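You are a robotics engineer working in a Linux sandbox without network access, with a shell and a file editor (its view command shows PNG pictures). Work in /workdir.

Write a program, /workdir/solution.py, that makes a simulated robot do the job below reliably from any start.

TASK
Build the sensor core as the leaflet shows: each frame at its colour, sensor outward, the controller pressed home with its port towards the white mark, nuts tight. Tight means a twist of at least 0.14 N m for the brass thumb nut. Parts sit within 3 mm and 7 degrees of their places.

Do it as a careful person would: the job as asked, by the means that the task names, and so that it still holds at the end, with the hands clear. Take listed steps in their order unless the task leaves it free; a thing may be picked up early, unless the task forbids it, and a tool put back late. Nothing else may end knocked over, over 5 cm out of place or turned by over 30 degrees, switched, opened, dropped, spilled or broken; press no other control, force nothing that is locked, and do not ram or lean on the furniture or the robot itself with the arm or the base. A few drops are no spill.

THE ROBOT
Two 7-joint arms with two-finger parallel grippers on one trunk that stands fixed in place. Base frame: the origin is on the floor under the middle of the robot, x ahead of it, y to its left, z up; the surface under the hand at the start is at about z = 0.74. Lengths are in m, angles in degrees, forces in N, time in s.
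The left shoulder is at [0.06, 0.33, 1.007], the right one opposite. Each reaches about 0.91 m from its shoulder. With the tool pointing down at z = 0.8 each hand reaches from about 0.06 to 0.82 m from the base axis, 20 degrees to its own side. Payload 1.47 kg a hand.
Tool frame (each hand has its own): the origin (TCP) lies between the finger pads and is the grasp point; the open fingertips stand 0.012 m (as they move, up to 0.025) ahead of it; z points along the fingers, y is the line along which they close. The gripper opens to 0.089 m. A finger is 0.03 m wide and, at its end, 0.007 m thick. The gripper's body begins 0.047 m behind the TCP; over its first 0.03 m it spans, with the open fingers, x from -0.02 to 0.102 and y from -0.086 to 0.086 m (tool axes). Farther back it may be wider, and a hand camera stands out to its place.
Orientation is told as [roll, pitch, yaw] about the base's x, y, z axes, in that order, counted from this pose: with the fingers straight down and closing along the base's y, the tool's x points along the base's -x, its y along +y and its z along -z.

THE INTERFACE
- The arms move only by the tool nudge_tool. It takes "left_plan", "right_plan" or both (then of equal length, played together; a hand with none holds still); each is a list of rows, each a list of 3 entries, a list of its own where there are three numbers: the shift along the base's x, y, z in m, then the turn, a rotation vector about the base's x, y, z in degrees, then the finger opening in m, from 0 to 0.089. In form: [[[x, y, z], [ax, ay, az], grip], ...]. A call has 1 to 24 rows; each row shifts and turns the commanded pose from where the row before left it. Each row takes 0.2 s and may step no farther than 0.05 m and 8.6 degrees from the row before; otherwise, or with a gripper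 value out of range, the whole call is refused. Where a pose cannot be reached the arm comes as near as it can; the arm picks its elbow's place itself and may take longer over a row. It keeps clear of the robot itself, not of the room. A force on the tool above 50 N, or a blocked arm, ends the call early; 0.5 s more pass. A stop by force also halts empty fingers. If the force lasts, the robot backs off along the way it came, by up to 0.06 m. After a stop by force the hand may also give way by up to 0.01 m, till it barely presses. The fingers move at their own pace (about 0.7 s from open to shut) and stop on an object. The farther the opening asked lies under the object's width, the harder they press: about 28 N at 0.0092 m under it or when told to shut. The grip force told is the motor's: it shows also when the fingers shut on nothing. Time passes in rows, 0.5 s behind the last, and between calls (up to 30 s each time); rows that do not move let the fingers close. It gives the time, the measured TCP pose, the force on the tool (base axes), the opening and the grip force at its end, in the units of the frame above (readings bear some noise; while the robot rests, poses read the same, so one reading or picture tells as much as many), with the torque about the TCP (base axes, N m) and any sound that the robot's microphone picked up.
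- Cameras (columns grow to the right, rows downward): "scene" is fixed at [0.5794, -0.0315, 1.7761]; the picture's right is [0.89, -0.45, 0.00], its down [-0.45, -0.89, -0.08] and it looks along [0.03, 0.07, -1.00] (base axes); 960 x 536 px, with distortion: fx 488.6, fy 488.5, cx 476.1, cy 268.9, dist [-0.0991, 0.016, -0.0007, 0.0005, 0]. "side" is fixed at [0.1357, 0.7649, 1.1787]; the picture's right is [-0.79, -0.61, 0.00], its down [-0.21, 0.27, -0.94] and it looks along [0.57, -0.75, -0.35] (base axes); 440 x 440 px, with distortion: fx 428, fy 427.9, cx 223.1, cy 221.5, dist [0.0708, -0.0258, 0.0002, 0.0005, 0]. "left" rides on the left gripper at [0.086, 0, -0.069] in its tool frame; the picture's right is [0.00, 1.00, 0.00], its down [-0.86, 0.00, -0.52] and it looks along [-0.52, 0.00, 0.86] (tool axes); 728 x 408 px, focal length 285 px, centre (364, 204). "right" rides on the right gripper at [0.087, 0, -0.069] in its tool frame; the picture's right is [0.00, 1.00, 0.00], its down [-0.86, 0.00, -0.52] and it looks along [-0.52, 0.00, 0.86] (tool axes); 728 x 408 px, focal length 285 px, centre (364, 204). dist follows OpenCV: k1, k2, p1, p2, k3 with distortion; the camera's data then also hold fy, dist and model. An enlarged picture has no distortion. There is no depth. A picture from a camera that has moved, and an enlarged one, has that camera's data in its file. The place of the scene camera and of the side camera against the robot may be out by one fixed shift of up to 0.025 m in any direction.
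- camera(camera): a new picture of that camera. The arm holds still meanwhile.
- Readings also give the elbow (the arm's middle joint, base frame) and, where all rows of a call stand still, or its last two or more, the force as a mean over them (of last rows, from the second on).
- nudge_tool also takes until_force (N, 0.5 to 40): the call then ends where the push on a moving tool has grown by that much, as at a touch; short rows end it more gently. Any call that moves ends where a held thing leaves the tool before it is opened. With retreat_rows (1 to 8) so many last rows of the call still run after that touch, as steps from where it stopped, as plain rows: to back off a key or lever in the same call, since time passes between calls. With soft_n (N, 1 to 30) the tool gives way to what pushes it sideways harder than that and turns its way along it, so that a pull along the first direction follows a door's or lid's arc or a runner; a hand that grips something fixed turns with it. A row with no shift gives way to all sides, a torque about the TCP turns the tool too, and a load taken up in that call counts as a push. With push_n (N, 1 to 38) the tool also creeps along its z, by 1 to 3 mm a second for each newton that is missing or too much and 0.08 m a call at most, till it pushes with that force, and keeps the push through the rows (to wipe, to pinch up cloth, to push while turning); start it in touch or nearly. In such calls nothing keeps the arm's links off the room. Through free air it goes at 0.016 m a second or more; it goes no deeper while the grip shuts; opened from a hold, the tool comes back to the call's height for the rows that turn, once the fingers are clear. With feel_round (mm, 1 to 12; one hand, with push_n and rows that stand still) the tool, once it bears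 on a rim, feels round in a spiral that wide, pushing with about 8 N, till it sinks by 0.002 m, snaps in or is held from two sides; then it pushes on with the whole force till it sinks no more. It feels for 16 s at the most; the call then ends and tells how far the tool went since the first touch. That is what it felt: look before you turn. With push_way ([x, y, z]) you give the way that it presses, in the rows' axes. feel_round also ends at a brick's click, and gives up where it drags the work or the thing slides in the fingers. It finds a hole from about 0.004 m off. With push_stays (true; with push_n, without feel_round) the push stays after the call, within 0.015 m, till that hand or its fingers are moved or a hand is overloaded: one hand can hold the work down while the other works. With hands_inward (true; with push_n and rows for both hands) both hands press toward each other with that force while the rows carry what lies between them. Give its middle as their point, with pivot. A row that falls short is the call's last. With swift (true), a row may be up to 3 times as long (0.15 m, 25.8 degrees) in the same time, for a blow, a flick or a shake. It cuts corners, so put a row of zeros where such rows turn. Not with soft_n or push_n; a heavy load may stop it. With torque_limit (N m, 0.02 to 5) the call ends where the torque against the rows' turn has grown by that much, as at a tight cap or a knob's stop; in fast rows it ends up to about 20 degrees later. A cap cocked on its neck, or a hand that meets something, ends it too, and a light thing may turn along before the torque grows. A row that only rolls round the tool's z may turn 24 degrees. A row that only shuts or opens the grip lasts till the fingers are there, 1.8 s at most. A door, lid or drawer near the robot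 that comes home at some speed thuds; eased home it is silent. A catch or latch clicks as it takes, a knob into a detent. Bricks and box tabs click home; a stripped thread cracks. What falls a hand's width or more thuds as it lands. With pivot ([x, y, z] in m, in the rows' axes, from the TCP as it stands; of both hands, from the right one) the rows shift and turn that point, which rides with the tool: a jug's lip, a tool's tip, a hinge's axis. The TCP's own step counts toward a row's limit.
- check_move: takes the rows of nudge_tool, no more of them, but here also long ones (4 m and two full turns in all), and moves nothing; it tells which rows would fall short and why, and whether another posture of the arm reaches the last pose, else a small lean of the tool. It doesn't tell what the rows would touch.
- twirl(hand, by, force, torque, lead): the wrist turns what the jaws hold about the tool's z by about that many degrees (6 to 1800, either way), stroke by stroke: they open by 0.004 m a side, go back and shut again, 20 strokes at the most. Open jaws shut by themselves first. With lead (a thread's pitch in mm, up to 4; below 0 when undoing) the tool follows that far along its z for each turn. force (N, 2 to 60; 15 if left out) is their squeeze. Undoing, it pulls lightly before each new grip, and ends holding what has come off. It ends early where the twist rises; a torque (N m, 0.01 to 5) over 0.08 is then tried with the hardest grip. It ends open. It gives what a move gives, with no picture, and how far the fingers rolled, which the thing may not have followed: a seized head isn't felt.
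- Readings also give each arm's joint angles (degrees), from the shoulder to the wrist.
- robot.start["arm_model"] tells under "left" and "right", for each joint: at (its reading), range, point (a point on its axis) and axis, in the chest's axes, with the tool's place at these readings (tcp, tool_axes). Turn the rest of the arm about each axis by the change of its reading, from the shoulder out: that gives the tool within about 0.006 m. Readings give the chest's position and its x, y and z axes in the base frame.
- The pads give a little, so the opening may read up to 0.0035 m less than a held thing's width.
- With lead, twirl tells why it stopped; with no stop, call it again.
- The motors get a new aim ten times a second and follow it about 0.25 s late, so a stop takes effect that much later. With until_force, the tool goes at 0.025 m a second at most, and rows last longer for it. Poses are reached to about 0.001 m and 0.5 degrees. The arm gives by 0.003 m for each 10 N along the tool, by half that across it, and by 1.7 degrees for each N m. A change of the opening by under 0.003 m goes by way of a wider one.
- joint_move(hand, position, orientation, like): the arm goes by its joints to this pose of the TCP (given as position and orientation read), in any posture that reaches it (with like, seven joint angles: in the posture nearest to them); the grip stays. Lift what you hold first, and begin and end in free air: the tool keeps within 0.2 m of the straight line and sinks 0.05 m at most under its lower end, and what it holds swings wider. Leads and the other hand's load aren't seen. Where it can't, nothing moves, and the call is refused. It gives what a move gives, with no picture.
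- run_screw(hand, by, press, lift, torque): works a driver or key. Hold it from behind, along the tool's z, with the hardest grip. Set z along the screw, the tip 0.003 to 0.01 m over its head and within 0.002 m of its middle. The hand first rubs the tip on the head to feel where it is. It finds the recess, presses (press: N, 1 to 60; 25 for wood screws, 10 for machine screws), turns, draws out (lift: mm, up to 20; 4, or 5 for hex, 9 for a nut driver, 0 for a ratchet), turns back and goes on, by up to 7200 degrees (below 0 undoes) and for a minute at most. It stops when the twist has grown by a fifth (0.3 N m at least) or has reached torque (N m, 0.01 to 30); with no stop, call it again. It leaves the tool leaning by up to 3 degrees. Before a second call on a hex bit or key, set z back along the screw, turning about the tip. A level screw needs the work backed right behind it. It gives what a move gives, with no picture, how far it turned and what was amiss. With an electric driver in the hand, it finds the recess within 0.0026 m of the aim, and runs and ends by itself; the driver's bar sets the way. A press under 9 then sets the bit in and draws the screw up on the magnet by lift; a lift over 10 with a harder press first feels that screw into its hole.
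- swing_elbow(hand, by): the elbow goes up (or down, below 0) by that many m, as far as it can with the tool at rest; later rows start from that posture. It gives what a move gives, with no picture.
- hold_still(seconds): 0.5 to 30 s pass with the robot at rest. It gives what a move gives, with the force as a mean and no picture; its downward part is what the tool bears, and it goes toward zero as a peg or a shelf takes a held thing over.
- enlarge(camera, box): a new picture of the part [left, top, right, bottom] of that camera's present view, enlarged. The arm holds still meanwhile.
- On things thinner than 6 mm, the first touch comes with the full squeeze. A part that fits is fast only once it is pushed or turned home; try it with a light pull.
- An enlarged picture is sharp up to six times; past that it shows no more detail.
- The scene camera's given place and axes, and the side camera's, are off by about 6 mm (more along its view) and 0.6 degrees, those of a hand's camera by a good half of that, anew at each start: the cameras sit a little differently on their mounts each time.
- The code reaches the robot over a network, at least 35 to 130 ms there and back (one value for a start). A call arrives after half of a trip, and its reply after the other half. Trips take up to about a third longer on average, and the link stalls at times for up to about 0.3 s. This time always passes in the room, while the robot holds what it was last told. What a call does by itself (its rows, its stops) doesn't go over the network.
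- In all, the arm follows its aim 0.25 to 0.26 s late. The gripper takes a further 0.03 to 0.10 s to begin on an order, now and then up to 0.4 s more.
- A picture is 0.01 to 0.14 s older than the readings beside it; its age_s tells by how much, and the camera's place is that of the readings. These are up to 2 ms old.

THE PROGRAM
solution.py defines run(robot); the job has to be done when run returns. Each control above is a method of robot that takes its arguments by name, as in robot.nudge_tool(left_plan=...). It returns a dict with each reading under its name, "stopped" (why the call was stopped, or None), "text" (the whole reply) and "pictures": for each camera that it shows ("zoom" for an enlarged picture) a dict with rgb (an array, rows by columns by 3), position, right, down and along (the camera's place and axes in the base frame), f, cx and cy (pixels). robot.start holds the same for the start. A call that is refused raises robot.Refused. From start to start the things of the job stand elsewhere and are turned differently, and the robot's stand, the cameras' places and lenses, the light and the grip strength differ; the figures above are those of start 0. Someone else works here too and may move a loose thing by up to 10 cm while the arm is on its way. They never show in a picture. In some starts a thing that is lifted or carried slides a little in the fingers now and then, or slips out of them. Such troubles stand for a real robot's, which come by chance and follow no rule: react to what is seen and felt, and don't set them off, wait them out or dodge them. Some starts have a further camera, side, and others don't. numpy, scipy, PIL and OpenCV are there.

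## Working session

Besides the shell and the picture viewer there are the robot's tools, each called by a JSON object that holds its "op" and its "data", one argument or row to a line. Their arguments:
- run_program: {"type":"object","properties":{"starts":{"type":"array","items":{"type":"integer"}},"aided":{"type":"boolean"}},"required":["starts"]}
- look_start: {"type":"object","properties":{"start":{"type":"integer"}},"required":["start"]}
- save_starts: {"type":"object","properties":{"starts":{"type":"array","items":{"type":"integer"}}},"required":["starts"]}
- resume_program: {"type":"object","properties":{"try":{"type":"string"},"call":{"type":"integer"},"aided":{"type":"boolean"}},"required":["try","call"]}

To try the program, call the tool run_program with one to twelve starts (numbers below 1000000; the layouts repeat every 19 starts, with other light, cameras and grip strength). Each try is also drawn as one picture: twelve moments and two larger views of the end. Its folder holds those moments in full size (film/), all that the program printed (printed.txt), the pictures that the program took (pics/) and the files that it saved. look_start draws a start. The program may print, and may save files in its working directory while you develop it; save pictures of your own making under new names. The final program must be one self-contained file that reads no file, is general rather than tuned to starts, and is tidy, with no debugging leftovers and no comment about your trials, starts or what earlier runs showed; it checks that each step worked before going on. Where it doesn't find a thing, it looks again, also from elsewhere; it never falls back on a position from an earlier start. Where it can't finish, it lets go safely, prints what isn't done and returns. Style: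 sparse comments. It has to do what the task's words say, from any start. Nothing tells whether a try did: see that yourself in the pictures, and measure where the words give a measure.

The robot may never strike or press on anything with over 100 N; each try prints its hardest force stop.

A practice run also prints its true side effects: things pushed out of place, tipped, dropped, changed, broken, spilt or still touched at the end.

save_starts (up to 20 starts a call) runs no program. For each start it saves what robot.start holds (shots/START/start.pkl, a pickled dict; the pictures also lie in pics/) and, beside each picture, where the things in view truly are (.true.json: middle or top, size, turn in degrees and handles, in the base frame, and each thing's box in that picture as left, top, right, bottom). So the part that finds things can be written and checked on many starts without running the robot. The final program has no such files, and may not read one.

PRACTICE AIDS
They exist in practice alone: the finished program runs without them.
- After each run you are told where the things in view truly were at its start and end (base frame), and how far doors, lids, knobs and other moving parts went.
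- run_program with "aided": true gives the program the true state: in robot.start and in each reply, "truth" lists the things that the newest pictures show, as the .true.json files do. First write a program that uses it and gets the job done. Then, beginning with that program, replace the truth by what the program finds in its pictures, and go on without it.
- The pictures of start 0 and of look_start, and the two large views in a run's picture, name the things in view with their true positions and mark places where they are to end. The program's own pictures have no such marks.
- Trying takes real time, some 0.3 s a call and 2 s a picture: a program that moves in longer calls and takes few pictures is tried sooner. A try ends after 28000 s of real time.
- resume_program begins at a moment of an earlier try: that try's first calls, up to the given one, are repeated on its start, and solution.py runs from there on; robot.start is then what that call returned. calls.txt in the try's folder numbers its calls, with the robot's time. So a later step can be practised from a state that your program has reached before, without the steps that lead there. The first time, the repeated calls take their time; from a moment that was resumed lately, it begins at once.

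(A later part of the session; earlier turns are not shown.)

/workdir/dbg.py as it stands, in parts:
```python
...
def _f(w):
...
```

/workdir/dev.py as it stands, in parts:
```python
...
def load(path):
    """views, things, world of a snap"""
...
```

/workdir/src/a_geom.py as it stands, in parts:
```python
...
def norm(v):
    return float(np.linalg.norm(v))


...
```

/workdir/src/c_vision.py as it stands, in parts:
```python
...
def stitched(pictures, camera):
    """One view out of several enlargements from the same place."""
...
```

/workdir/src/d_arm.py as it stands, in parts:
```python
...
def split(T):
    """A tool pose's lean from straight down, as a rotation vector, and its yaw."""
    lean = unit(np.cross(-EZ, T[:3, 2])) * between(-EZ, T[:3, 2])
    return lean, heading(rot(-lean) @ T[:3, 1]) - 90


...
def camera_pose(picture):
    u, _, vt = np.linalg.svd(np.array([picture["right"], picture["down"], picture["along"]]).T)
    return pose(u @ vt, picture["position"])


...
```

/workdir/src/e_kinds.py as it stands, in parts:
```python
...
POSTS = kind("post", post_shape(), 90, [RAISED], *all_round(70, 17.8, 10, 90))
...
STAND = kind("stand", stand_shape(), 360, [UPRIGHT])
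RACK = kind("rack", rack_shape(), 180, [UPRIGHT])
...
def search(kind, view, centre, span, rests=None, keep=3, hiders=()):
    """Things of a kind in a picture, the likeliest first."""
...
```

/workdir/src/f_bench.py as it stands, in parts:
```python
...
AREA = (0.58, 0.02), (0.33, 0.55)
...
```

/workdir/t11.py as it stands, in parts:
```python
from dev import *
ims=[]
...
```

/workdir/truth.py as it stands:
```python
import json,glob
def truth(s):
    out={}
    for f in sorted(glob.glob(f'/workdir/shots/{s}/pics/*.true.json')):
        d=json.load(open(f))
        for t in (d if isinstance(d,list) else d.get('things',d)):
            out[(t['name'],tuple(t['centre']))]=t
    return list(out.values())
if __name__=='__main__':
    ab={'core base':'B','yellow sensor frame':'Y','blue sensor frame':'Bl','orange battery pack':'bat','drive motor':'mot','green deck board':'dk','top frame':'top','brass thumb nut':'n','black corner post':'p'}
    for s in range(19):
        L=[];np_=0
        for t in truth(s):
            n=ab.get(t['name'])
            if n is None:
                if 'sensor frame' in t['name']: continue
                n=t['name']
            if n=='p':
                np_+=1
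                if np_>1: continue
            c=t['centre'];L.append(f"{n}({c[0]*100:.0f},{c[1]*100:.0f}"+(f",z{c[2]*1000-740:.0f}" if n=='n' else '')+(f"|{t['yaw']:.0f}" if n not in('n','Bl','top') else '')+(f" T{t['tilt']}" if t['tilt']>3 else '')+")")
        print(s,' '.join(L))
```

```bash
cd /workdir && python3 - <<'E'
import numpy as np,glob
np.set_printoptions(suppress=True,precision=2,linewidth=160)
rows=[]
for run in ('017_start3','017_start9'):
    last=None
    for l in open(f'runs/{run}/poses.txt'):
        n,k,r,kw=eval(l)
        if k=='joint_move' and last:
            s=kw['hand'];dq=np.array(r[s+'_joint angles'])-last[s+'_joint angles']
            rows.append((np.abs(dq).max(),np.abs(dq).argmax(),np.linalg.norm(np.array(r[s+'_position'])-last[s+'_position']),r['time']-last['time'],np.linalg.norm(np.array(r[s+'_position'])-kw['position'])*1e3,np.abs((np.array(r[s+'_orientation'])-kw['orientation']+180)%360-180).max()))
        last=r
rows=np.array(sorted(rows));print(len(rows));print(rows[::3])
E
grep -h "located" runs/01[1-7]*/log.txt | python3 -c "
import sys,re
for l in sys.stdin:
    m=re.findall(r'<([a-z ]+) \(([-\d.]+),([-\d.]+)',l)
    a,b=m[0],m[-1]
    d=((float(a[1])-float(b[1]))**2+(float(a[2])-float(b[2]))**2)**.5
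    if d>14: print(round(d),l[:100],l[-60:].strip())
"; grep -h "TROUBLE" runs/01[1-7]*/log.txt | cut -d' ' -f3- | sort | uniq -c
```

```text
204
[[  0.     0.     0.     0.8    0.14   0.1 ]
 [  0.     0.     0.     0.8    0.42   0.1 ]
 [  0.     0.     0.     0.8    0.68   0.1 ]
 [  0.     0.     0.     0.9    0.46   0.1 ]
 [  0.     0.     0.     0.9    0.14   0.1 ]
 [  0.     0.     0.     0.9    0.3    0.1 ]
 [  0.     0.     0.     0.8    0.14   0.2 ]
 [  0.     0.     0.     0.9    0.61   0.1 ]
 [  0.1    2.     0.     0.8    0.33   0.1 ]
 [  0.1    5.     0.     1.     0.58   0.03]
 [  0.1    6.     0.     1.5    1.08   0.18]
 [  0.2    1.     0.     0.8    0.71   0.1 ]
 [  0.3    5.     0.     0.8    0.7    0.3 ]
 [  0.3    1.     0.     0.9    0.68   0.1 ]
 [  0.4    3.     0.     1.1    0.74   0.25]
 [  1.9    0.     0.     0.8    0.17   0.1 ]
 [  2.2    0.     0.     0.8    0.32   0.18]
 [  3.9    2.     0.     1.     0.4    0.18]
 [  6.1    2.     0.     0.8    0.53   0.24]
 [  7.7    2.     0.     1.     0.51   0.18]
 [  9.4    0.     0.     1.     0.58   0.08]
 [ 10.1    0.     0.     1.     0.62   0.21]
 [ 11.7    0.     0.     1.1    0.41   0.1 ]
 [ 12.6    0.     0.     1.     0.7    0.17]
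 [ 14.3    0.     0.     1.1    0.13   0.21]
 [ 14.9    0.     0.     1.1    0.39   0.13]
 [ 15.9    0.     0.     1.2    0.56   0.2 ]
 [ 16.4    0.     0.     1.1    0.37   0.17]
 [ 17.     2.     0.     2.     0.45   0.04]
 [ 17.9    0.     0.     1.1    0.89   0.06]
 [ 18.4    0.     0.     1.1    0.26   0.06]
 [ 18.9    0.     0.     1.2    0.21   0.26]
 [ 19.     0.     0.     1.1    0.5    0.1 ]
 [ 19.7    0.     0.     1.2    0.19   0.2 ]
 [ 20.1    2.     0.     1.3    0.24   0.25]
 [ 21.3    0.     0.     1.2    0.72   0.13]
 [ 21.9    0.     0.     1.2    0.42   0.07]
 [ 24.2    0.     0.     1.2    0.39   0.15]
 [ 24.6    2.     0.     2.8    0.31   0.27]
 [ 25.4    2.     0.     1.4    0.41   0.21]
 [ 26.7    0.     0.     1.3    0.48   0.21]
 [ 27.8    0.     0.     1.3    0.56   0.08]
 [ 29.1    0.     0.     1.3    0.23   0.1 ]
 [ 30.1    0.     0.     1.4    0.52   0.2 ]
 [ 31.     0.     0.     1.4    0.58   0.1 ]
 [ 34.5    2.     0.     1.6    1.1    0.12]
 [ 35.7    0.     0.     2.     0.65   0.21]
 [ 37.7    0.     0.     1.6    0.36   0.18]
 [ 40.8    0.     0.     1.6    0.59   0.31]
 [ 49.2    0.     0.     1.8    0.54   0.25]
 [ 51.     0.     0.     1.8    0.33   0.  ]
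 [ 55.5    0.     0.     1.9    0.72   0.2 ]
 [ 57.3    0.     0.     2.     0.29   0.17]
 [ 63.4    0.     0.     2.1    0.69   0.2 ]
 [ 83.6    6.     0.35   4.     0.46   0.2 ]
 [ 89.7    6.     0.44   2.5    0.5    0.3 ]
 [ 98.3    6.     0.37   2.9    0.67   0.2 ]
 [129.     6.     0.38   3.3    0.96   0.1 ]
 [151.8    6.     0.45   4.5    0.62   0.1 ]
 [176.5    6.     0.22   5.     0.44   0.1 ]
 [187.2    6.     0.18   5.1    0.5    0.2 ]
 [202.1    6.     0.31   5.5    0.62   0.1 ]
 [216.6    6.     0.33   5.     0.54   0.2 ]
 [216.8    6.     0.33   5.     0.44   0.2 ]
 [221.     6.     0.23   5.8    0.41   0.1 ]
 [224.7    6.     0.22   5.9    0.3    0.2 ]
 [230.1    6.     0.24   5.3    0.63   0.1 ]
 [234.9    6.     0.29   6.2    0.58   0.2 ]]
15 158 #87 located <battery (596.7,-459.9,739.9|-92.5 t2.8) s0.80> from [<battery (596.0,-459.6,740.0|- 2.5) s0.77>] was <battery (590.0,-473.4,740.0|-94.6) s0.77>
15 166 #86 located <battery (596.5,-460.2,739.9|-92.5 t2.0) s0.79> from [<battery (596.1,-460.0,740.0|- 2.4) s0.78>] was <battery (589.9,-473.4,740.0|-94.6) s0.77>
127 1534 #1057 located <nut (521.6,212.6,740.1|-0.0 t2.7) s0.86> from [<nut (521.6,213.2,740.0|-0.4) s0. 48.0) s0.75>] was <nut (483.8,90.9,831.5|-58.1 t0.7) s0.91>
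124 550 #360 located <post (728.2,346.5,748.3|103.9 t1.5) s0.34> from [<post (725.6,344.6,748.0|108.9) s 0|149.9) s0.27>] was <post (609.9,310.5,748.0|-16.3) s0.60>
124 567 #369 located <post (710.5,312.8,748.2|88.6 t2.4) s0.14> from [<post (711.6,315.6,748.0|87.3) s0. .0|-9.9) s0.25>] was <post (596.4,264.4,748.0|-16.3) s0.60>
59 580 #378 located <post (569.0,275.6,748.0|56.7 t0.4) s0.16> from [<post (569.4,275.1,748.0|56.3) s0. .0|48.0) s0.26>] was <post (582.9,218.4,748.0|-16.3) s0.60>
     10 TROUBLE the base is no longer where it was
      1 TROUBLE the blue frame is no longer where it was
      2 TROUBLE the fingers did not close on the controller
      5 TROUBLE the green frame is no longer where it was
      5 TROUBLE the left hand did not get there
     10 TROUBLE the right hand did not get there
```

```bash
cd /workdir && cat > t12.py <<'E'
from dev import *
for run in ('017_start9','015_start9','015_start8','014_start5','012_start7','017_start3'):
    tiles=pickle.load(open(f'runs/{run}/k001_overview.pkl','rb'))['tiles']
    s=int(run.split('start')[1]);p=pickle.load(open(f'shots/{s}/start.pkl','rb'))['pictures']['scene']
    v=stitched(tiles,camera_pose(p))
    t0=time.time()
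    for k in (STAND,RACK):
        print(run,search(k,v,*AREA,keep=4) and _f(search(k,v,*AREA,keep=4)))
    print('   ',_f(search(POSTS,v,*AREA,keep=10)),round(time.time()-t0,1))
    if run=='017_start9': cv2.imwrite('v/a.jpg',cv2.resize(v.rgb[...,::-1],None,fx=900/v.rgb.shape[1],fy=900/v.rgb.shape[1],interpolation=cv2.INTER_AREA))
E
sed -i 's/^from dev import \*/from dev import *\nfrom dev import _f/' t12.py; python3 t12.py
```

```text
017_start9 [<stand (576.3,290.6,740.0|-16.3) s0.67> <stand (604.9,-228.8,740.0|3.5) s0.64> <stand (604.3,-213.7,740.0|3.3) s0.48> <stand (607.3,-266.9,740.0|3.3) s0.46>]
017_start9 [<rack (571.0,284.1,740.0|164.3) s0.66> <rack (583.6,329.9,740.0|164.8) s0.41> <rack (559.5,289.6,740.0|-8.1) s0.28> <rack (585.2,317.0,740.0|160.8) s0.19>]
    [<post (626.0,-156.2,748.0|91.3) s0.82> <post (629.0,-205.5,748.0|93.5) s0.77> <post (634.9,-304.3,748.0|92.9) s0.73> <post (631.8,-254.9,748.0|93.0) s0.71> <post (730.5,338.7,748.0|41.0) s0.47> <post (629.3,-293.0,748.0|136.8) s0.44> <post (641.7,-317.8,748.0|89.1) s0.42> <post (852.3,83.5,748.0|78.9) s0.41> <post (708.9,55.3,748.0|71.5) s0.31> <post (308.3,-454.2,748.0|55.8) s0.31>] 5.7
015_start9 [<stand (576.3,290.6,740.0|-16.3) s0.67> <stand (604.9,-228.8,740.0|3.5) s0.66> <stand (604.3,-214.3,740.0|3.3) s0.52> <stand (607.4,-268.7,740.0|3.3) s0.46>]
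015_start9 [<rack (571.0,284.1,740.0|164.3) s0.66> <rack (583.5,329.7,740.0|164.8) s0.41> <rack (556.7,286.3,740.0|-7.2) s0.29> <rack (585.2,317.0,740.0|160.8) s0.19>]
    [<post (626.0,-156.3,748.0|91.3) s0.82> <post (629.0,-205.5,748.0|93.4) s0.77> <post (634.9,-304.3,748.0|92.9) s0.74> <post (631.9,-254.9,748.0|93.1) s0.71> <post (730.4,338.7,748.0|41.0) s0.47> <post (629.4,-293.0,748.0|135.9) s0.44> <post (444.6,-315.0,748.0|69.3) s0.40> <post (253.1,-383.8,748.0|29.8) s0.36> <post (708.8,55.2,748.0|71.3) s0.31> <post (318.9,522.5,748.0|53.1) s0.29>] 4.9
015_start8 [<stand (548.8,-116.0,740.0|4.2) s0.62> <stand (421.8,328.6,740.0|154.0) s0.60> <stand (557.6,-118.3,740.0|16.0) s0.27> <stand (908.9,-260.3,740.0|1.6) s0.18>]
015_start8 [<rack (416.2,323.0,740.0|154.3) s0.65> <rack (428.0,355.3,740.0|157.3) s0.29> <rack (404.0,333.5,740.0|165.4) s0.29> <rack (901.1,562.8,740.0|15.4) s0.25>]
    [<post (572.3,-90.8,748.0|4.1) s0.85> <post (576.0,-139.3,748.0|94.4) s0.84> <post (568.6,-42.3,748.0|4.6) s0.81> <post (579.7,-187.8,748.0|93.9) s0.78> <post (261.7,432.1,748.0|61.0) s0.39> <post (633.5,301.1,748.0|89.0) s0.36> <post (419.5,458.8,748.0|48.9) s0.35> <post (533.1,518.1,748.0|163.7) s0.32> <post (411.0,-275.5,748.0|61.7) s0.30> <post (810.1,5.5,748.0|120.3) s0.29>] 10.5
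014_start5 [<stand (486.2,-152.1,740.0|-5.8) s0.80> <stand (488.1,-133.5,740.0|-5.9) s0.56> <stand (482.2,-191.1,740.0|-5.8) s0.52> <stand (490.5,-110.3,740.0|-5.9) s0.44>]
014_start5 [<rack (464.0,351.3,740.0|21.0) s0.69> <rack (469.6,353.4,740.0|20.9) s0.55> <rack (486.3,-147.6,740.0|174.2) s0.53> <rack (444.6,392.6,740.0|20.9) s0.41>]
    [<post (518.8,-83.7,748.0|84.1) s0.70> <post (503.5,-230.0,748.0|83.2) s0.69> <post (513.7,-132.6,748.0|83.4) s0.61> <post (508.8,-179.5,748.0|65.5) s0.60> <post (505.4,-223.2,748.0|81.7) s0.53> <post (515.2,-94.4,748.0|85.6) s0.52> <post (795.5,-18.6,748.0|60.2) s0.43> <post (619.3,149.4,748.0|135.0) s0.32> <post (666.5,344.4,748.0|124.5) s0.23> <post (728.9,205.9,748.0|147.8) s0.17>] 5.1
012_start7 [<stand (626.3,-289.0,740.0|0.1) s0.61> <stand (553.4,200.8,740.0|1.2) s0.56> <stand (553.8,178.4,740.0|-178.8) s0.47> <stand (630.7,-293.8,740.0|-4.9) s0.40>]
012_start7 [<rack (548.6,199.1,740.0|1.2) s0.70> <rack (547.7,241.8,740.0|1.2) s0.46> <rack (547.6,247.9,740.0|1.2) s0.43> <rack (538.9,196.4,740.0|8.8) s0.28>]
    [<post (654.6,-267.1,748.0|-1.2) s0.80> <post (653.9,-316.4,748.0|-0.1) s0.80> <post (653.4,-366.1,748.0|176.7) s0.78> <post (655.3,-217.8,748.0|-0.6) s0.77> <post (910.2,-15.6,748.0|95.3) s0.46> <post (647.1,-354.9,748.0|138.0) s0.40> <post (746.4,-177.5,748.0|109.5) s0.36> <post (725.5,223.7,748.0|90.2) s0.33> <post (308.3,-515.3,748.0|65.5) s0.30> <post (905.6,-157.2,748.0|46.6) s0.26>] 5.6
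017_start3 [<stand (533.8,-155.0,740.0|-3.1) s0.69> <stand (488.0,352.8,740.0|-2.1) s0.54> <stand (535.7,-197.6,740.0|-2.4) s0.39> <stand (584.9,-157.0,740.0|-179.8) s0.22>]
017_start3 [<rack (499.5,343.4,740.0|-2.2) s0.62> <rack (495.2,379.0,740.0|177.8) s0.32> <rack (897.9,-343.3,740.0|0.1) s0.32> <rack (897.9,-364.4,740.0|-0.0) s0.30>]
    [<post (566.0,-84.9,748.0|-3.1) s0.82> <post (563.7,-133.4,748.0|84.8) s0.76> <post (559.2,-230.2,748.0|85.0) s0.74> <post (561.4,-181.8,748.0|175.1) s0.73> <post (555.5,78.4,748.0|120.5) s0.50> <post (851.4,-95.4,748.0|82.1) s0.48> <post (733.9,-129.7,748.0|99.9) s0.43> <post (849.4,17.6,748.0|75.9) s0.40> <post (789.4,106.8,748.0|86.0) s0.39> <post (734.2,-115.0,748.0|91.2) s0.32>] 5.7
```

```bash
cd /workdir && python3 - <<'E'
import numpy as np,glob
np.set_printoptions(suppress=True,precision=2,linewidth=200)
for run in ('017_start8','017_start9','017_start3'):
    last=None;c=0
    for l in open(f'runs/{run}/poses.txt'):
        n,k,r,kw=eval(l)
        if k=='joint_move':
            s=kw['hand'];c+=1
            if c<9: print(run,n,s,np.array(kw['position']),np.round(kw['like']),'->',np.round(r[s+'_joint angles']),r['time'],(r['stopped'] or '')[:200])
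        last=r
E
grep -n "joint_move" x*.py | head; cat runs/016_start8/log.txt | head
```

```text
017_start8 1 left [0.27 0.46 1.02] [ -42.    0.   10.  110.    0.   70. -142.] -> [ -22.  -48.   -7.  146.   -5.   81. -136.] 2.9 
017_start8 2 right [ 0.31 -0.32  1.02] [  -8.    0.   10.  110.    0.   70. -140.] -> [  53.  -16.  -27.  118.   -6.   78. -147.] 4.0 stopped (right hand): the arm was blocked (forearm on something outside); the commanded pose is now the measured one
017_start8 3 right [ 0.43 -0.17  1.05] [  20.    0.    3.  110.    0.   70. -153.] -> [  22.  -14.    1.  118.    1.   77. -154.] 5.5 
017_start9 1 left [0.27 0.46 1.02] [ -42.    0.   10.  110.    0.   70. -142.] -> [ -22.  -48.   -7.  146.   -5.   81. -136.] 2.6 
017_start9 2 right [ 0.31 -0.32  1.02] [  -8.    0.   10.  110.    0.   70. -140.] -> [  71.  -25.  -41.  119.  -14.   81. -140.] 4.7 stopped (right hand): the arm was blocked; the commanded pose is now the measured one
017_start9 3 right [ 0.42 -0.19  1.06] [  17.    0.    3.  110.    0.   70. -154.] -> [  20.  -18.    0.  119.    2.   79. -156.] 6.5 
017_start9 12 left [0.49 0.11 1.03] [  25.    0.    3.  110.    0.   70. -119.] -> [   1.   -1.   26.  108.   -1.   72. -118.] 25.1 
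017_start9 16 left [0.52 0.06 1.03] [  28.    0.    3.  110.    0.   70. -121.] -> [  31.   11.    0.   93.   -2.   75. -120.] 29.0 
017_start9 30 left [ 0.62 -0.    0.95] [ 29.   0.   3. 110.   0.  70.  55.] -> [35. 36. -4. 70. -3. 71. 57.] 47.3 
017_start9 63 left [0.27 0.46 1.02] [ -42.    0.   10.  110.    0.   70. -142.] -> [ -22.  -48.   -7.  146.   -5.   81. -136.] 109.0 
017_start9 92 right [ 0.31 -0.32  1.02] [  -8.    0.   10.  110.    0.   70. -140.] -> [   8.  -47.   -4.  146.   -3.   80. -136.] 158.5 
017_start3 1 left [0.27 0.46 1.02] [ -42.    0.   10.  110.    0.   70. -142.] -> [ -22.  -48.   -7.  146.   -5.   81. -136.] 2.8 
017_start3 2 right [ 0.31 -0.32  1.02] [  -8.    0.   10.  110.    0.   70. -140.] -> [   8.  -47.   -4.  146.   -3.   80. -136.] 4.5 
017_start3 12 left [0.36 0.11 1.03] [  34.    0.    3.  110.    0.   70. -119.] -> [  38.  -21.   -1.  127.   -2.   73. -118.] 23.1 
017_start3 33 left [0.43 0.26 1.02] [ 12.   0.   3. 110.   0.  70. -50.] -> [ 15. -25.  -1. 134.  -7.  64. -43.] 55.6 
017_start3 40 left [0.27 0.46 1.02] [ -42.    0.   10.  110.    0.   70. -142.] -> [ -22.  -48.   -6.  146.   -5.   81. -136.] 67.8 
017_start3 41 right [ 0.31 -0.32  1.02] [  -1.    0.    3.  110.    0.   70. -140.] -> [   8.  -47.   -4.  146.   -3.   80. -136.] 68.6 
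017_start3 44 right [0.37 0.09 1.03] [  51.    0.    3.  110.    0.   70. -120.] -> [  45.    8.   10.   96.   -3.   75. -118.] 75.3 
017_start3 67 right [0.45 0.   1.02] [ 32.   0.   3. 110.   0.  70. 119.] -> [ 32.   2.   4. 107.  12.  66. 111.] 105.0 
x5.py:9:            r=robot.joint_move(hand='left',position=p.tolist(),orientation=[0,0,az+100],like=[-az,0,0,110,0,70,-80]);show(r)cat: runs/016_start8/log.txt: No such file or directory
```

```bash
cd /workdir && grep -A24 "#1023 twirl" runs/017_start9/log.txt | cut -c1-400; python3 - <<'E'
import pickle
d=pickle.load(open('shots/0/start.pkl','rb'));print([k for k in d])
for l in open('runs/017_start9/poses.txt'):
    n,k,r,kw=eval(l)
    if 1019<=n<=1025 or 1076<=n<=1081: print(n,k,r['time'],r['right_position'],r['right_orientation'],r['right_ft_force'],r['right_torque'],r['right_finger_gap'],r['right_joint angles'][-1])
E
grep -n "twirl\|nut" runs/017_start3/log.txt | cut -c1-170 | tail -30
```

```text
1610 #1023 twirl [-6.0 -2.9 -0.87] [-0.77 -2.0 37.4] 211 the twist at the wrist rose to the torque asked for time: 1610.0
left_position: [0.5465, 0.3344, 1.0362]
left_orientation: [0.2, -35.2, -85.2]
left_ft_force: [-0.7, -0.4, 0.3]
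left_mean force: [0.1, -0.07, 0.22]
left_torque: [0.01, -0.02, -0.03]
left_finger_gap: 0.0885
left_grip_force: 0.0
left_joint angles: [-37.4, 4.3, 22.0, 105.8, 33.6, 79.3, 70.4]
left_elbow: [0.1287, 0.3585, 1.295]
right_position: [0.5696, 0.1101, 0.8647]
right_orientation: [-1.6, 0.2, -170.6]
right_ft_force: [0.3, 0.4, -1.1]
right_mean force: [-0.08, -0.21, -0.15]
right_torque: [0.02, 0.02, -0.02]
right_finger_gap: 0.0323
right_grip_force: 0.1
right_joint angles: [36.2, 46.3, 6.8, 66.9, -4.1, 66.1, 33.1]
right_elbow: [0.2565, -0.1806, 1.1711]
chest position: [-0.0002, -0.0, 1.007]
chest axes: [[1.0, 0.0, 0.0], [0.0, 1.0, 0.0], [0.0, 0.0, 1.0]]
stops so far: 1
fingers rolled: 379.0
strokes: 5
stopped: the twist at the wrist rose to the torque asked for
['stopped', 'text', 'time', 'left_position', 'left_orientation', 'left_ft_force', 'left_torque', 'left_finger_gap', 'left_grip_force', 'left_joint angles', 'left_elbow', 'right_position', 'right_orientation', 'right_ft_force', 'right_torque', 'right_finger_gap', 'right_grip_force', 'right_joint angles', 'right_elbow', 'chest position', 'chest axes', 'pictures', 'arm_model']
1019 nudge_tool 1455.2 [0.5648, 0.1041, 0.8702] [-0.1, 1.9, -133.4] [-2.0, -1.8, 3.1] [-0.09, -0.12, -0.02] 0.0214 0.9
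1020 nudge_tool 1456.0 [0.5648, 0.1041, 0.8702] [-0.1, 1.9, -133.4] [-2.6, -1.8, 4.2] [-0.07, -0.07, -0.02] 0.0214 0.9
1021 twirl 1514.5 [0.57, 0.1081, 0.8673] [-0.5, 1.6, -133.2] [1.0, -0.4, 0.6] [0.0, 0.01, -0.01] 0.0323 -1.2
1022 twirl 1573.0 [0.5695, 0.1088, 0.8655] [-1.2, 1.2, -133.7] [0.3, 0.3, 0.1] [0.0, 0.02, 0.03] 0.0323 -1.3
1023 twirl 1610.0 [0.5696, 0.1101, 0.8647] [-1.6, 0.2, -170.6] [0.3, 0.4, -1.1] [0.02, 0.02, -0.02] 0.0323 33.1
1024 nudge_tool 1611.3 [0.5696, 0.1101, 0.8648] [-1.6, 0.2, -170.6] [0.1, -0.3, 0.3] [-0.01, 0.02, -0.04] 0.0297 33.1
1025 nudge_tool 1612.7 [0.569, 0.1106, 0.8947] [-1.6, 0.3, -170.6] [0.2, -0.9, -0.8] [0.01, -0.01, -0.01] 0.0297 33.1
1076 nudge_tool 1698.8 [0.4767, 0.0794, 0.8707] [-0.1, -1.4, -132.4] [-3.1, 2.5, 5.0] [0.06, 0.05, -0.03] 0.0218 2.3
1077 twirl 1749.3 [0.4792, 0.0823, 0.8681] [-0.2, 1.4, 47.2] [0.1, 1.1, -0.6] [0.01, -0.01, 0.0] 0.0321 169.3
1078 twirl 1807.6 [0.4793, 0.0821, 0.8666] [-0.1, 1.6, 47.0] [0.5, 0.2, -0.8] [0.0, -0.04, 0.02] 0.0323 168.9
1079 twirl 1852.2 [0.4797, 0.0824, 0.8662] [0.8, -1.9, -164.9] [0.3, -0.4, 0.7] [0.0, 0.0, 0.01] 0.0323 29.4
1080 nudge_tool 1853.5 [0.4797, 0.0824, 0.8662] [0.8, -1.9, -164.9] [0.5, 0.6, -0.5] [0.0, 0.04, 0.01] 0.0304 29.4
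1081 nudge_tool 1854.9 [0.4795, 0.0828, 0.8961] [0.8, -1.9, -164.9] [-0.1, 0.0, -0.7] [-0.01, -0.01, 0.01] 0.0304 29.4
8:4 #8 noticed <nut (537.6,-306.0,740.0|0.0) s0.88>
9:4 #8 noticed <nut (404.3,-108.1,740.0|0.1) s0.88>
10:4 #8 noticed <nut (400.4,-326.5,740.0|-0.1) s0.87>
11:4 #8 noticed <nut (339.3,-73.2,740.0|0.4) s0.87>
449:1377 #969 ==== step nut
451:1406 #990 located <nut (552.1,-309.0,740.3|7.1 t1.0) s0.91> from [<nut (552.0,-308.8,740.0|7.7) s0.91> <nut (552.0,-308.8,740.0|-0.7) s0.90> <nut (549.9,-306.1,748.0|
462:1464 #1021   nut -1.3 [0.12 0.63] [-0.11 -0.17 -0.20] [0.00 0.00 0.00]
463:1465 #1022   nut -0.7 [-0.08 -0.11] [-0.22 0.02 -0.21] [0.10 0.10 0.30]
464:1466 #1023   nut -0.2 [-0.38 -0.57] [-0.11 -0.17 -0.20] [-1.1 -1.1 0.60]
465:1466 #1024   nut 2.2 [-0.46 -0.54] [0.03 -0.14 -0.11] [-1.2 -3.3 1.4]
466:1467 #1025   nut 2.8 [-0.26 -0.44] [0.03 -0.14 -0.11] [-1.6 -2.8 2.1]
467:1468 #1026   nut 3.5 [-0.16 -0.24] [0.03 -0.14 -0.11] [-2.7 -2.1 2.0]
468:1469 #1027   nut 4.6 [-0.29 0.02] [0.11 -0.20 -0.11] [-1.2 -3.8 2.3]
469:1470 #1028   nut 5.1 [0.04 0.06] [0.03 -0.14 -0.11] [-1.7 -3.4 2.3]
470:1470 #1029   nut 5.9 [0.24 0.36] [0.03 -0.14 -0.11] [-2.5 -3.9 2.4]
471:1471 #1030   nut 6.4 [0.39 0.49] [-0.03 -0.23 -0.20] [-2.4 -2.4 1.5]
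472:1472 #1031   nut 7.8 [0.56 0.61] [-0.06 -0.09 -0.21] [-1.9 -2.1 1.8]
473:1473 #1032   nut 8.3 [0.29 0.35] [-0.14 -0.03 -0.21] [0.30 -0.70 0.90]
474:1474 #1033   nut 8.6 [-0.01 -0.25] [-0.14 -0.03 -0.21] [-1.2 -1.8 3.9]
475:1474 #1034   nut 8.7 [-0.01 -0.25] [-0.14 -0.03 -0.21] [-2.8 -2.6 5.5]
477:1497 #1035 twirl [-6.4 -1.8 -1.5] [0.66 -0.14 9.6] 178 the grip shut on nothing time: 1496.6
505:1534 #1057 located <nut (521.6,212.6,740.1|-0.0 t2.7) s0.86> from [<nut (521.6,213.2,740.0|-0.4) s0.88> <nut (518.0,208.9,748.0|-0.2) s0.81> <nut (522.8,216.2,745.9|-
519:1639 #1116 located <nut (421.0,-112.0,740.2|-0.1 t0.6) s0.90> from [<nut (421.3,-112.2,740.0|-0.1) s0.88> <nut (421.3,-112.2,740.0|-1.7) s0.88> <nut (418.0,-110.9,748
533:1743 #1166 located <nut (561.0,0.1,740.1|0.3 t1.2) s0.88> from [<nut (561.1,0.3,740.0|0.0) s0.90> <nut (561.1,0.2,740.2|-150.7 t0.2) s0.90> <nut (557.6,-1.2,748.0|-0.
547:1841 #1213 located <nut (560.0,-0.2,739.8|-0.2 t1.4) s0.87> from [<nut (559.8,-0.1,740.2|165.7 t0.2) s0.90> <nut (559.9,-0.0,740.0|0.0) s0.90> <nut (556.4,-1.5,748.0|
```

```bash
cd /workdir && sed -n 449,461p runs/017_start3/log.txt | cut -c1-220; sed -n 500,560p runs/017_start3/log.txt | cut -c1-200 | grep -v '^[a-z]'; ls runs/017_start3/*.jpg | tail -22
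```

```text
1377 #969 ==== step nut
1398 #983   snap k074_wide
1406 #990 located <nut (552.1,-309.0,740.3|7.1 t1.0) s0.91> from [<nut (552.0,-308.8,740.0|7.7) s0.91> <nut (552.0,-308.8,740.0|-0.7) s0.90> <nut (549.9,-306.1,748.0|-0.0) s0.76>] was <nut (552.0,-309.2,740.0|3.0) s0.88>
1406 #990   snap k075_close
1406 #990 grasp right 38 w22 (552.0,-308.9,769.3|112.1 t180.0) 1896
1424 #996 before pick 0.818 [-0.27 0.05 0.00]
1424 #996   snap k076_pick
1432 #1000 at grasp [0.00 0.00 0.00] [0.22 -0.02 -0.09] [-0.10 -0.10 0.00]
1434 #1001 gripped 21.5 [0.00 -0.50 0.40]
1438 #1003 lifted 21.5 [-0.40 0.20 -0.10]
1457 #1015 core <base (425.8,124.6,739.8|-78.7 t11.3) s0.63> [0.77 0.71 -0.01]
1457 #1015 in hand 0.59 [0.49 -0.08 0.14] [0.02 2.5 -0.02]
1457 #1015   snap k077_held
1506 #1045 core <base (424.9,135.1,739.9|-87.6 t19.4) s0.00> [-0.83 10.5 0.00]
1506 #1045 TROUBLE the base is no longer where it was
1524 #1053   snap k078_wide
1534 #1057 located <nut (521.6,212.6,740.1|-0.0 t2.7) s0.86> from [<nut (521.6,213.2,740.0|-0.4) s0.88> <nut (518.0,208.9,748.0|-0.2) s0.81> <nut (522.8,216.2,745.9|-26.7 t48.0) s0.75>] was <nut (483.
1534 #1057   snap k079_close
1534 #1057 grasp left 33 w22 (521.5,212.9,769.1|60.0 t180.0) 2679
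1552 #1062 before pick 0.792 [-0.34 -0.16 0.00]
1552 #1062   snap k080_pick
1562 #1067 at grasp [0.00 -0.00 -0.00] [0.07 -0.27 0.07] [-0.80 -0.30 0.40]
1563 #1068 gripped 21.5 [0.20 -0.50 1.00]
1567 #1070 lifted 21.5 [-0.40 -0.70 -0.40]
1592 #1089 core <base (427.7,126.7,739.9|-79.8 t19.4) s0.00> [1.9 2.1 0.01]
1592 #1089 TROUBLE the base is no longer where it was
1596 #1090 lifted 21.5 [-0.10 -0.20 -0.60]
1608 #1093 stop left stopped in row 12 (left hand): the force on the tool changed by as much as was asked; the commanded pose now lies on the row's line, as far along as the tool got [0.30 0.10 0.90]
1608 #1093 laid [-0.00 0.00 -0.00] [-0.06 -0.08 0.04] [0.30 0.10 0.90]
1632 #1111   snap k081_wide
1639 #1116 located <nut (421.0,-112.0,740.2|-0.1 t0.6) s0.90> from [<nut (421.3,-112.2,740.0|-0.1) s0.88> <nut (421.3,-112.2,740.0|-1.7) s0.88> <nut (418.0,-110.9,748.0|0.7) s0.77>] was <nut (420.9,-1
1639 #1116   snap k082_close
1639 #1116 grasp right 35 w22 (421.0,-112.1,769.2|-60.1 t180.0) 3348
1665 #1125 before pick 0.844 [-0.00 0.09 0.00]
1665 #1125   snap k083_pick
1675 #1130 at grasp [-0.00 -0.00 0.00] [0.19 -0.12 -0.14] [0.20 0.20 0.40]
1676 #1131 gripped 21.6 [0.60 -0.30 -0.10]
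1680 #1133 lifted 21.6 [-0.50 0.80 -0.60]
1698 #1144 core <base (425.4,134.9,739.8|-86.2 t19.4) s0.00> [-0.40 10.3 -0.00]
1698 #1144 TROUBLE the base is no longer where it was
1701 #1145 lifted 21.6 [-0.70 -0.40 -0.90]
1716 #1150 stop right stopped in row 12 (right hand): the force on the tool changed by as much as was asked; the commanded pose now lies on the row's line, as far along as the tool got [-1.3 -0.50 -0.
1716 #1150 laid [-0.00 -0.00 -0.00] [0.04 0.09 0.12] [-1.3 -0.50 -0.40]
1737 #1162   snap k084_wide
1743 #1166 located <nut (561.0,0.1,740.1|0.3 t1.2) s0.88> from [<nut (561.1,0.3,740.0|0.0) s0.90> <nut (561.1,0.2,740.2|-150.7 t0.2) s0.90> <nut (557.6,-1.2,748.0|-0.6) s0.80>] was <nut (560.8,0.1,740
1743 #1166   snap k085_close
1743 #1166 grasp left 38 w22 (561.1,0.2,769.1|75.3 t180.0) 3662
1766 #1172 before pick 0.783 [-0.27 -0.24 0.00]
1766 #1172   snap k086_pick
1775 #1176 at grasp [-0.00 0.00 -0.00] [0.12 0.07 -0.02] [-0.30 0.10 0.70]
1776 #1177 gripped 21.5 [0.40 0.40 0.20]
1780 #1179 lifted 21.5 [0.70 0.20 -0.30]
1807 #1198 core <base (428.2,123.5,739.9|-79.2 t19.4) s0.00> [2.4 -1.1 0.00]
1807 #1198 TROUBLE the base is no longer where it was
1810 #1199 lifted 21.5 [-0.30 -0.30 -0.60]
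1823 #1202 stop left stopped in row 12 (left hand): the force on the tool changed by as much as was asked; the commanded pose now lies on the row's line, as far along as the tool got [-0.30 0.70 0.90]
1823 #1202 laid [0.00 -0.00 -0.00] [0.03 0.22 -0.12] [-0.30 0.70 0.90]
1835 #1209   snap k087_wide
1841 #1213 located <nut (560.0,-0.2,739.8|-0.2 t1.4) s0.87> from [<nut (559.8,-0.1,740.2|165.7 t0.2) s0.90> <nut (559.9,-0.0,740.0|0.0) s0.90> <nut (556.4,-1.5,748.0|-0.3) s0.81>] was <nut (560.1,0.3,
1841 #1213   snap k088_close
1841 #1213 grasp left 38 w22 (560.0,-0.1,768.8|89.8 t180.0) 3360
1861 #1218 before pick 0.754 [-0.45 -0.72 0.00]
1861 #1218   snap k089_pick
1870 #1222 at grasp [0.00 0.00 -0.00] [-0.00 -0.10 -0.13] [0.30 -1.3 0.70]
1871 #1223 gripped 21.4 [-0.70 0.30 0.20]
1875 #1225 lifted 21.4 [0.40 -0.60 0.20]
1902 #1245 core <base (424.9,126.3,739.9|-79.4 t19.4) s0.00> [-0.85 1.7 0.01]
1902 #1245 TROUBLE the base is no longer where it was
1906 #1246 lifted 21.4 [0.50 -0.30 0.10]
1919 #1249 stop left stopped in row 12 (left hand): the force on the tool changed by as much as was asked; the commanded pose now lies on the row's line, as far along as the tool got [-0.20 -0.50 0.20
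1919 #1249 laid [0.00 0.00 0.00] [0.06 -0.28 0.28] [-0.20 -0.50 0.20]
runs/017_start3/k067_confirm.jpg
runs/017_start3/k069_wide.jpg
runs/017_start3/k070_close.jpg
runs/017_start3/k071_pick.jpg
runs/017_start3/k072_held.jpg
runs/017_start3/k073_confirm.jpg
runs/017_start3/k074_wide.jpg
runs/017_start3/k075_close.jpg
runs/017_start3/k076_pick.jpg
runs/017_start3/k077_held.jpg
runs/017_start3/k078_wide.jpg
runs/017_start3/k079_close.jpg
runs/017_start3/k080_pick.jpg
runs/017_start3/k081_wide.jpg
runs/017_start3/k082_close.jpg
runs/017_start3/k083_pick.jpg
runs/017_start3/k084_wide.jpg
runs/017_start3/k085_close.jpg
runs/017_start3/k086_pick.jpg
runs/017_start3/k087_wide.jpg
runs/017_start3/k088_close.jpg
runs/017_start3/k089_pick.jpg
```

```bash
cd /workdir && python3 - <<'E'
import cv2,numpy as np,glob
a=cv2.imread('runs/017_start3/k077_held.jpg');
f=sorted(glob.glob('runs/017_start9/k*_held.jpg'));print(f[-3:])
b=cv2.imread(f[-2])
cv2.imwrite('v/a.jpg',np.vstack([a,b]))
E
```

```text
['runs/017_start9/k078_held.jpg', 'runs/017_start9/k083_held.jpg', 'runs/017_start9/k088_held.jpg']
```

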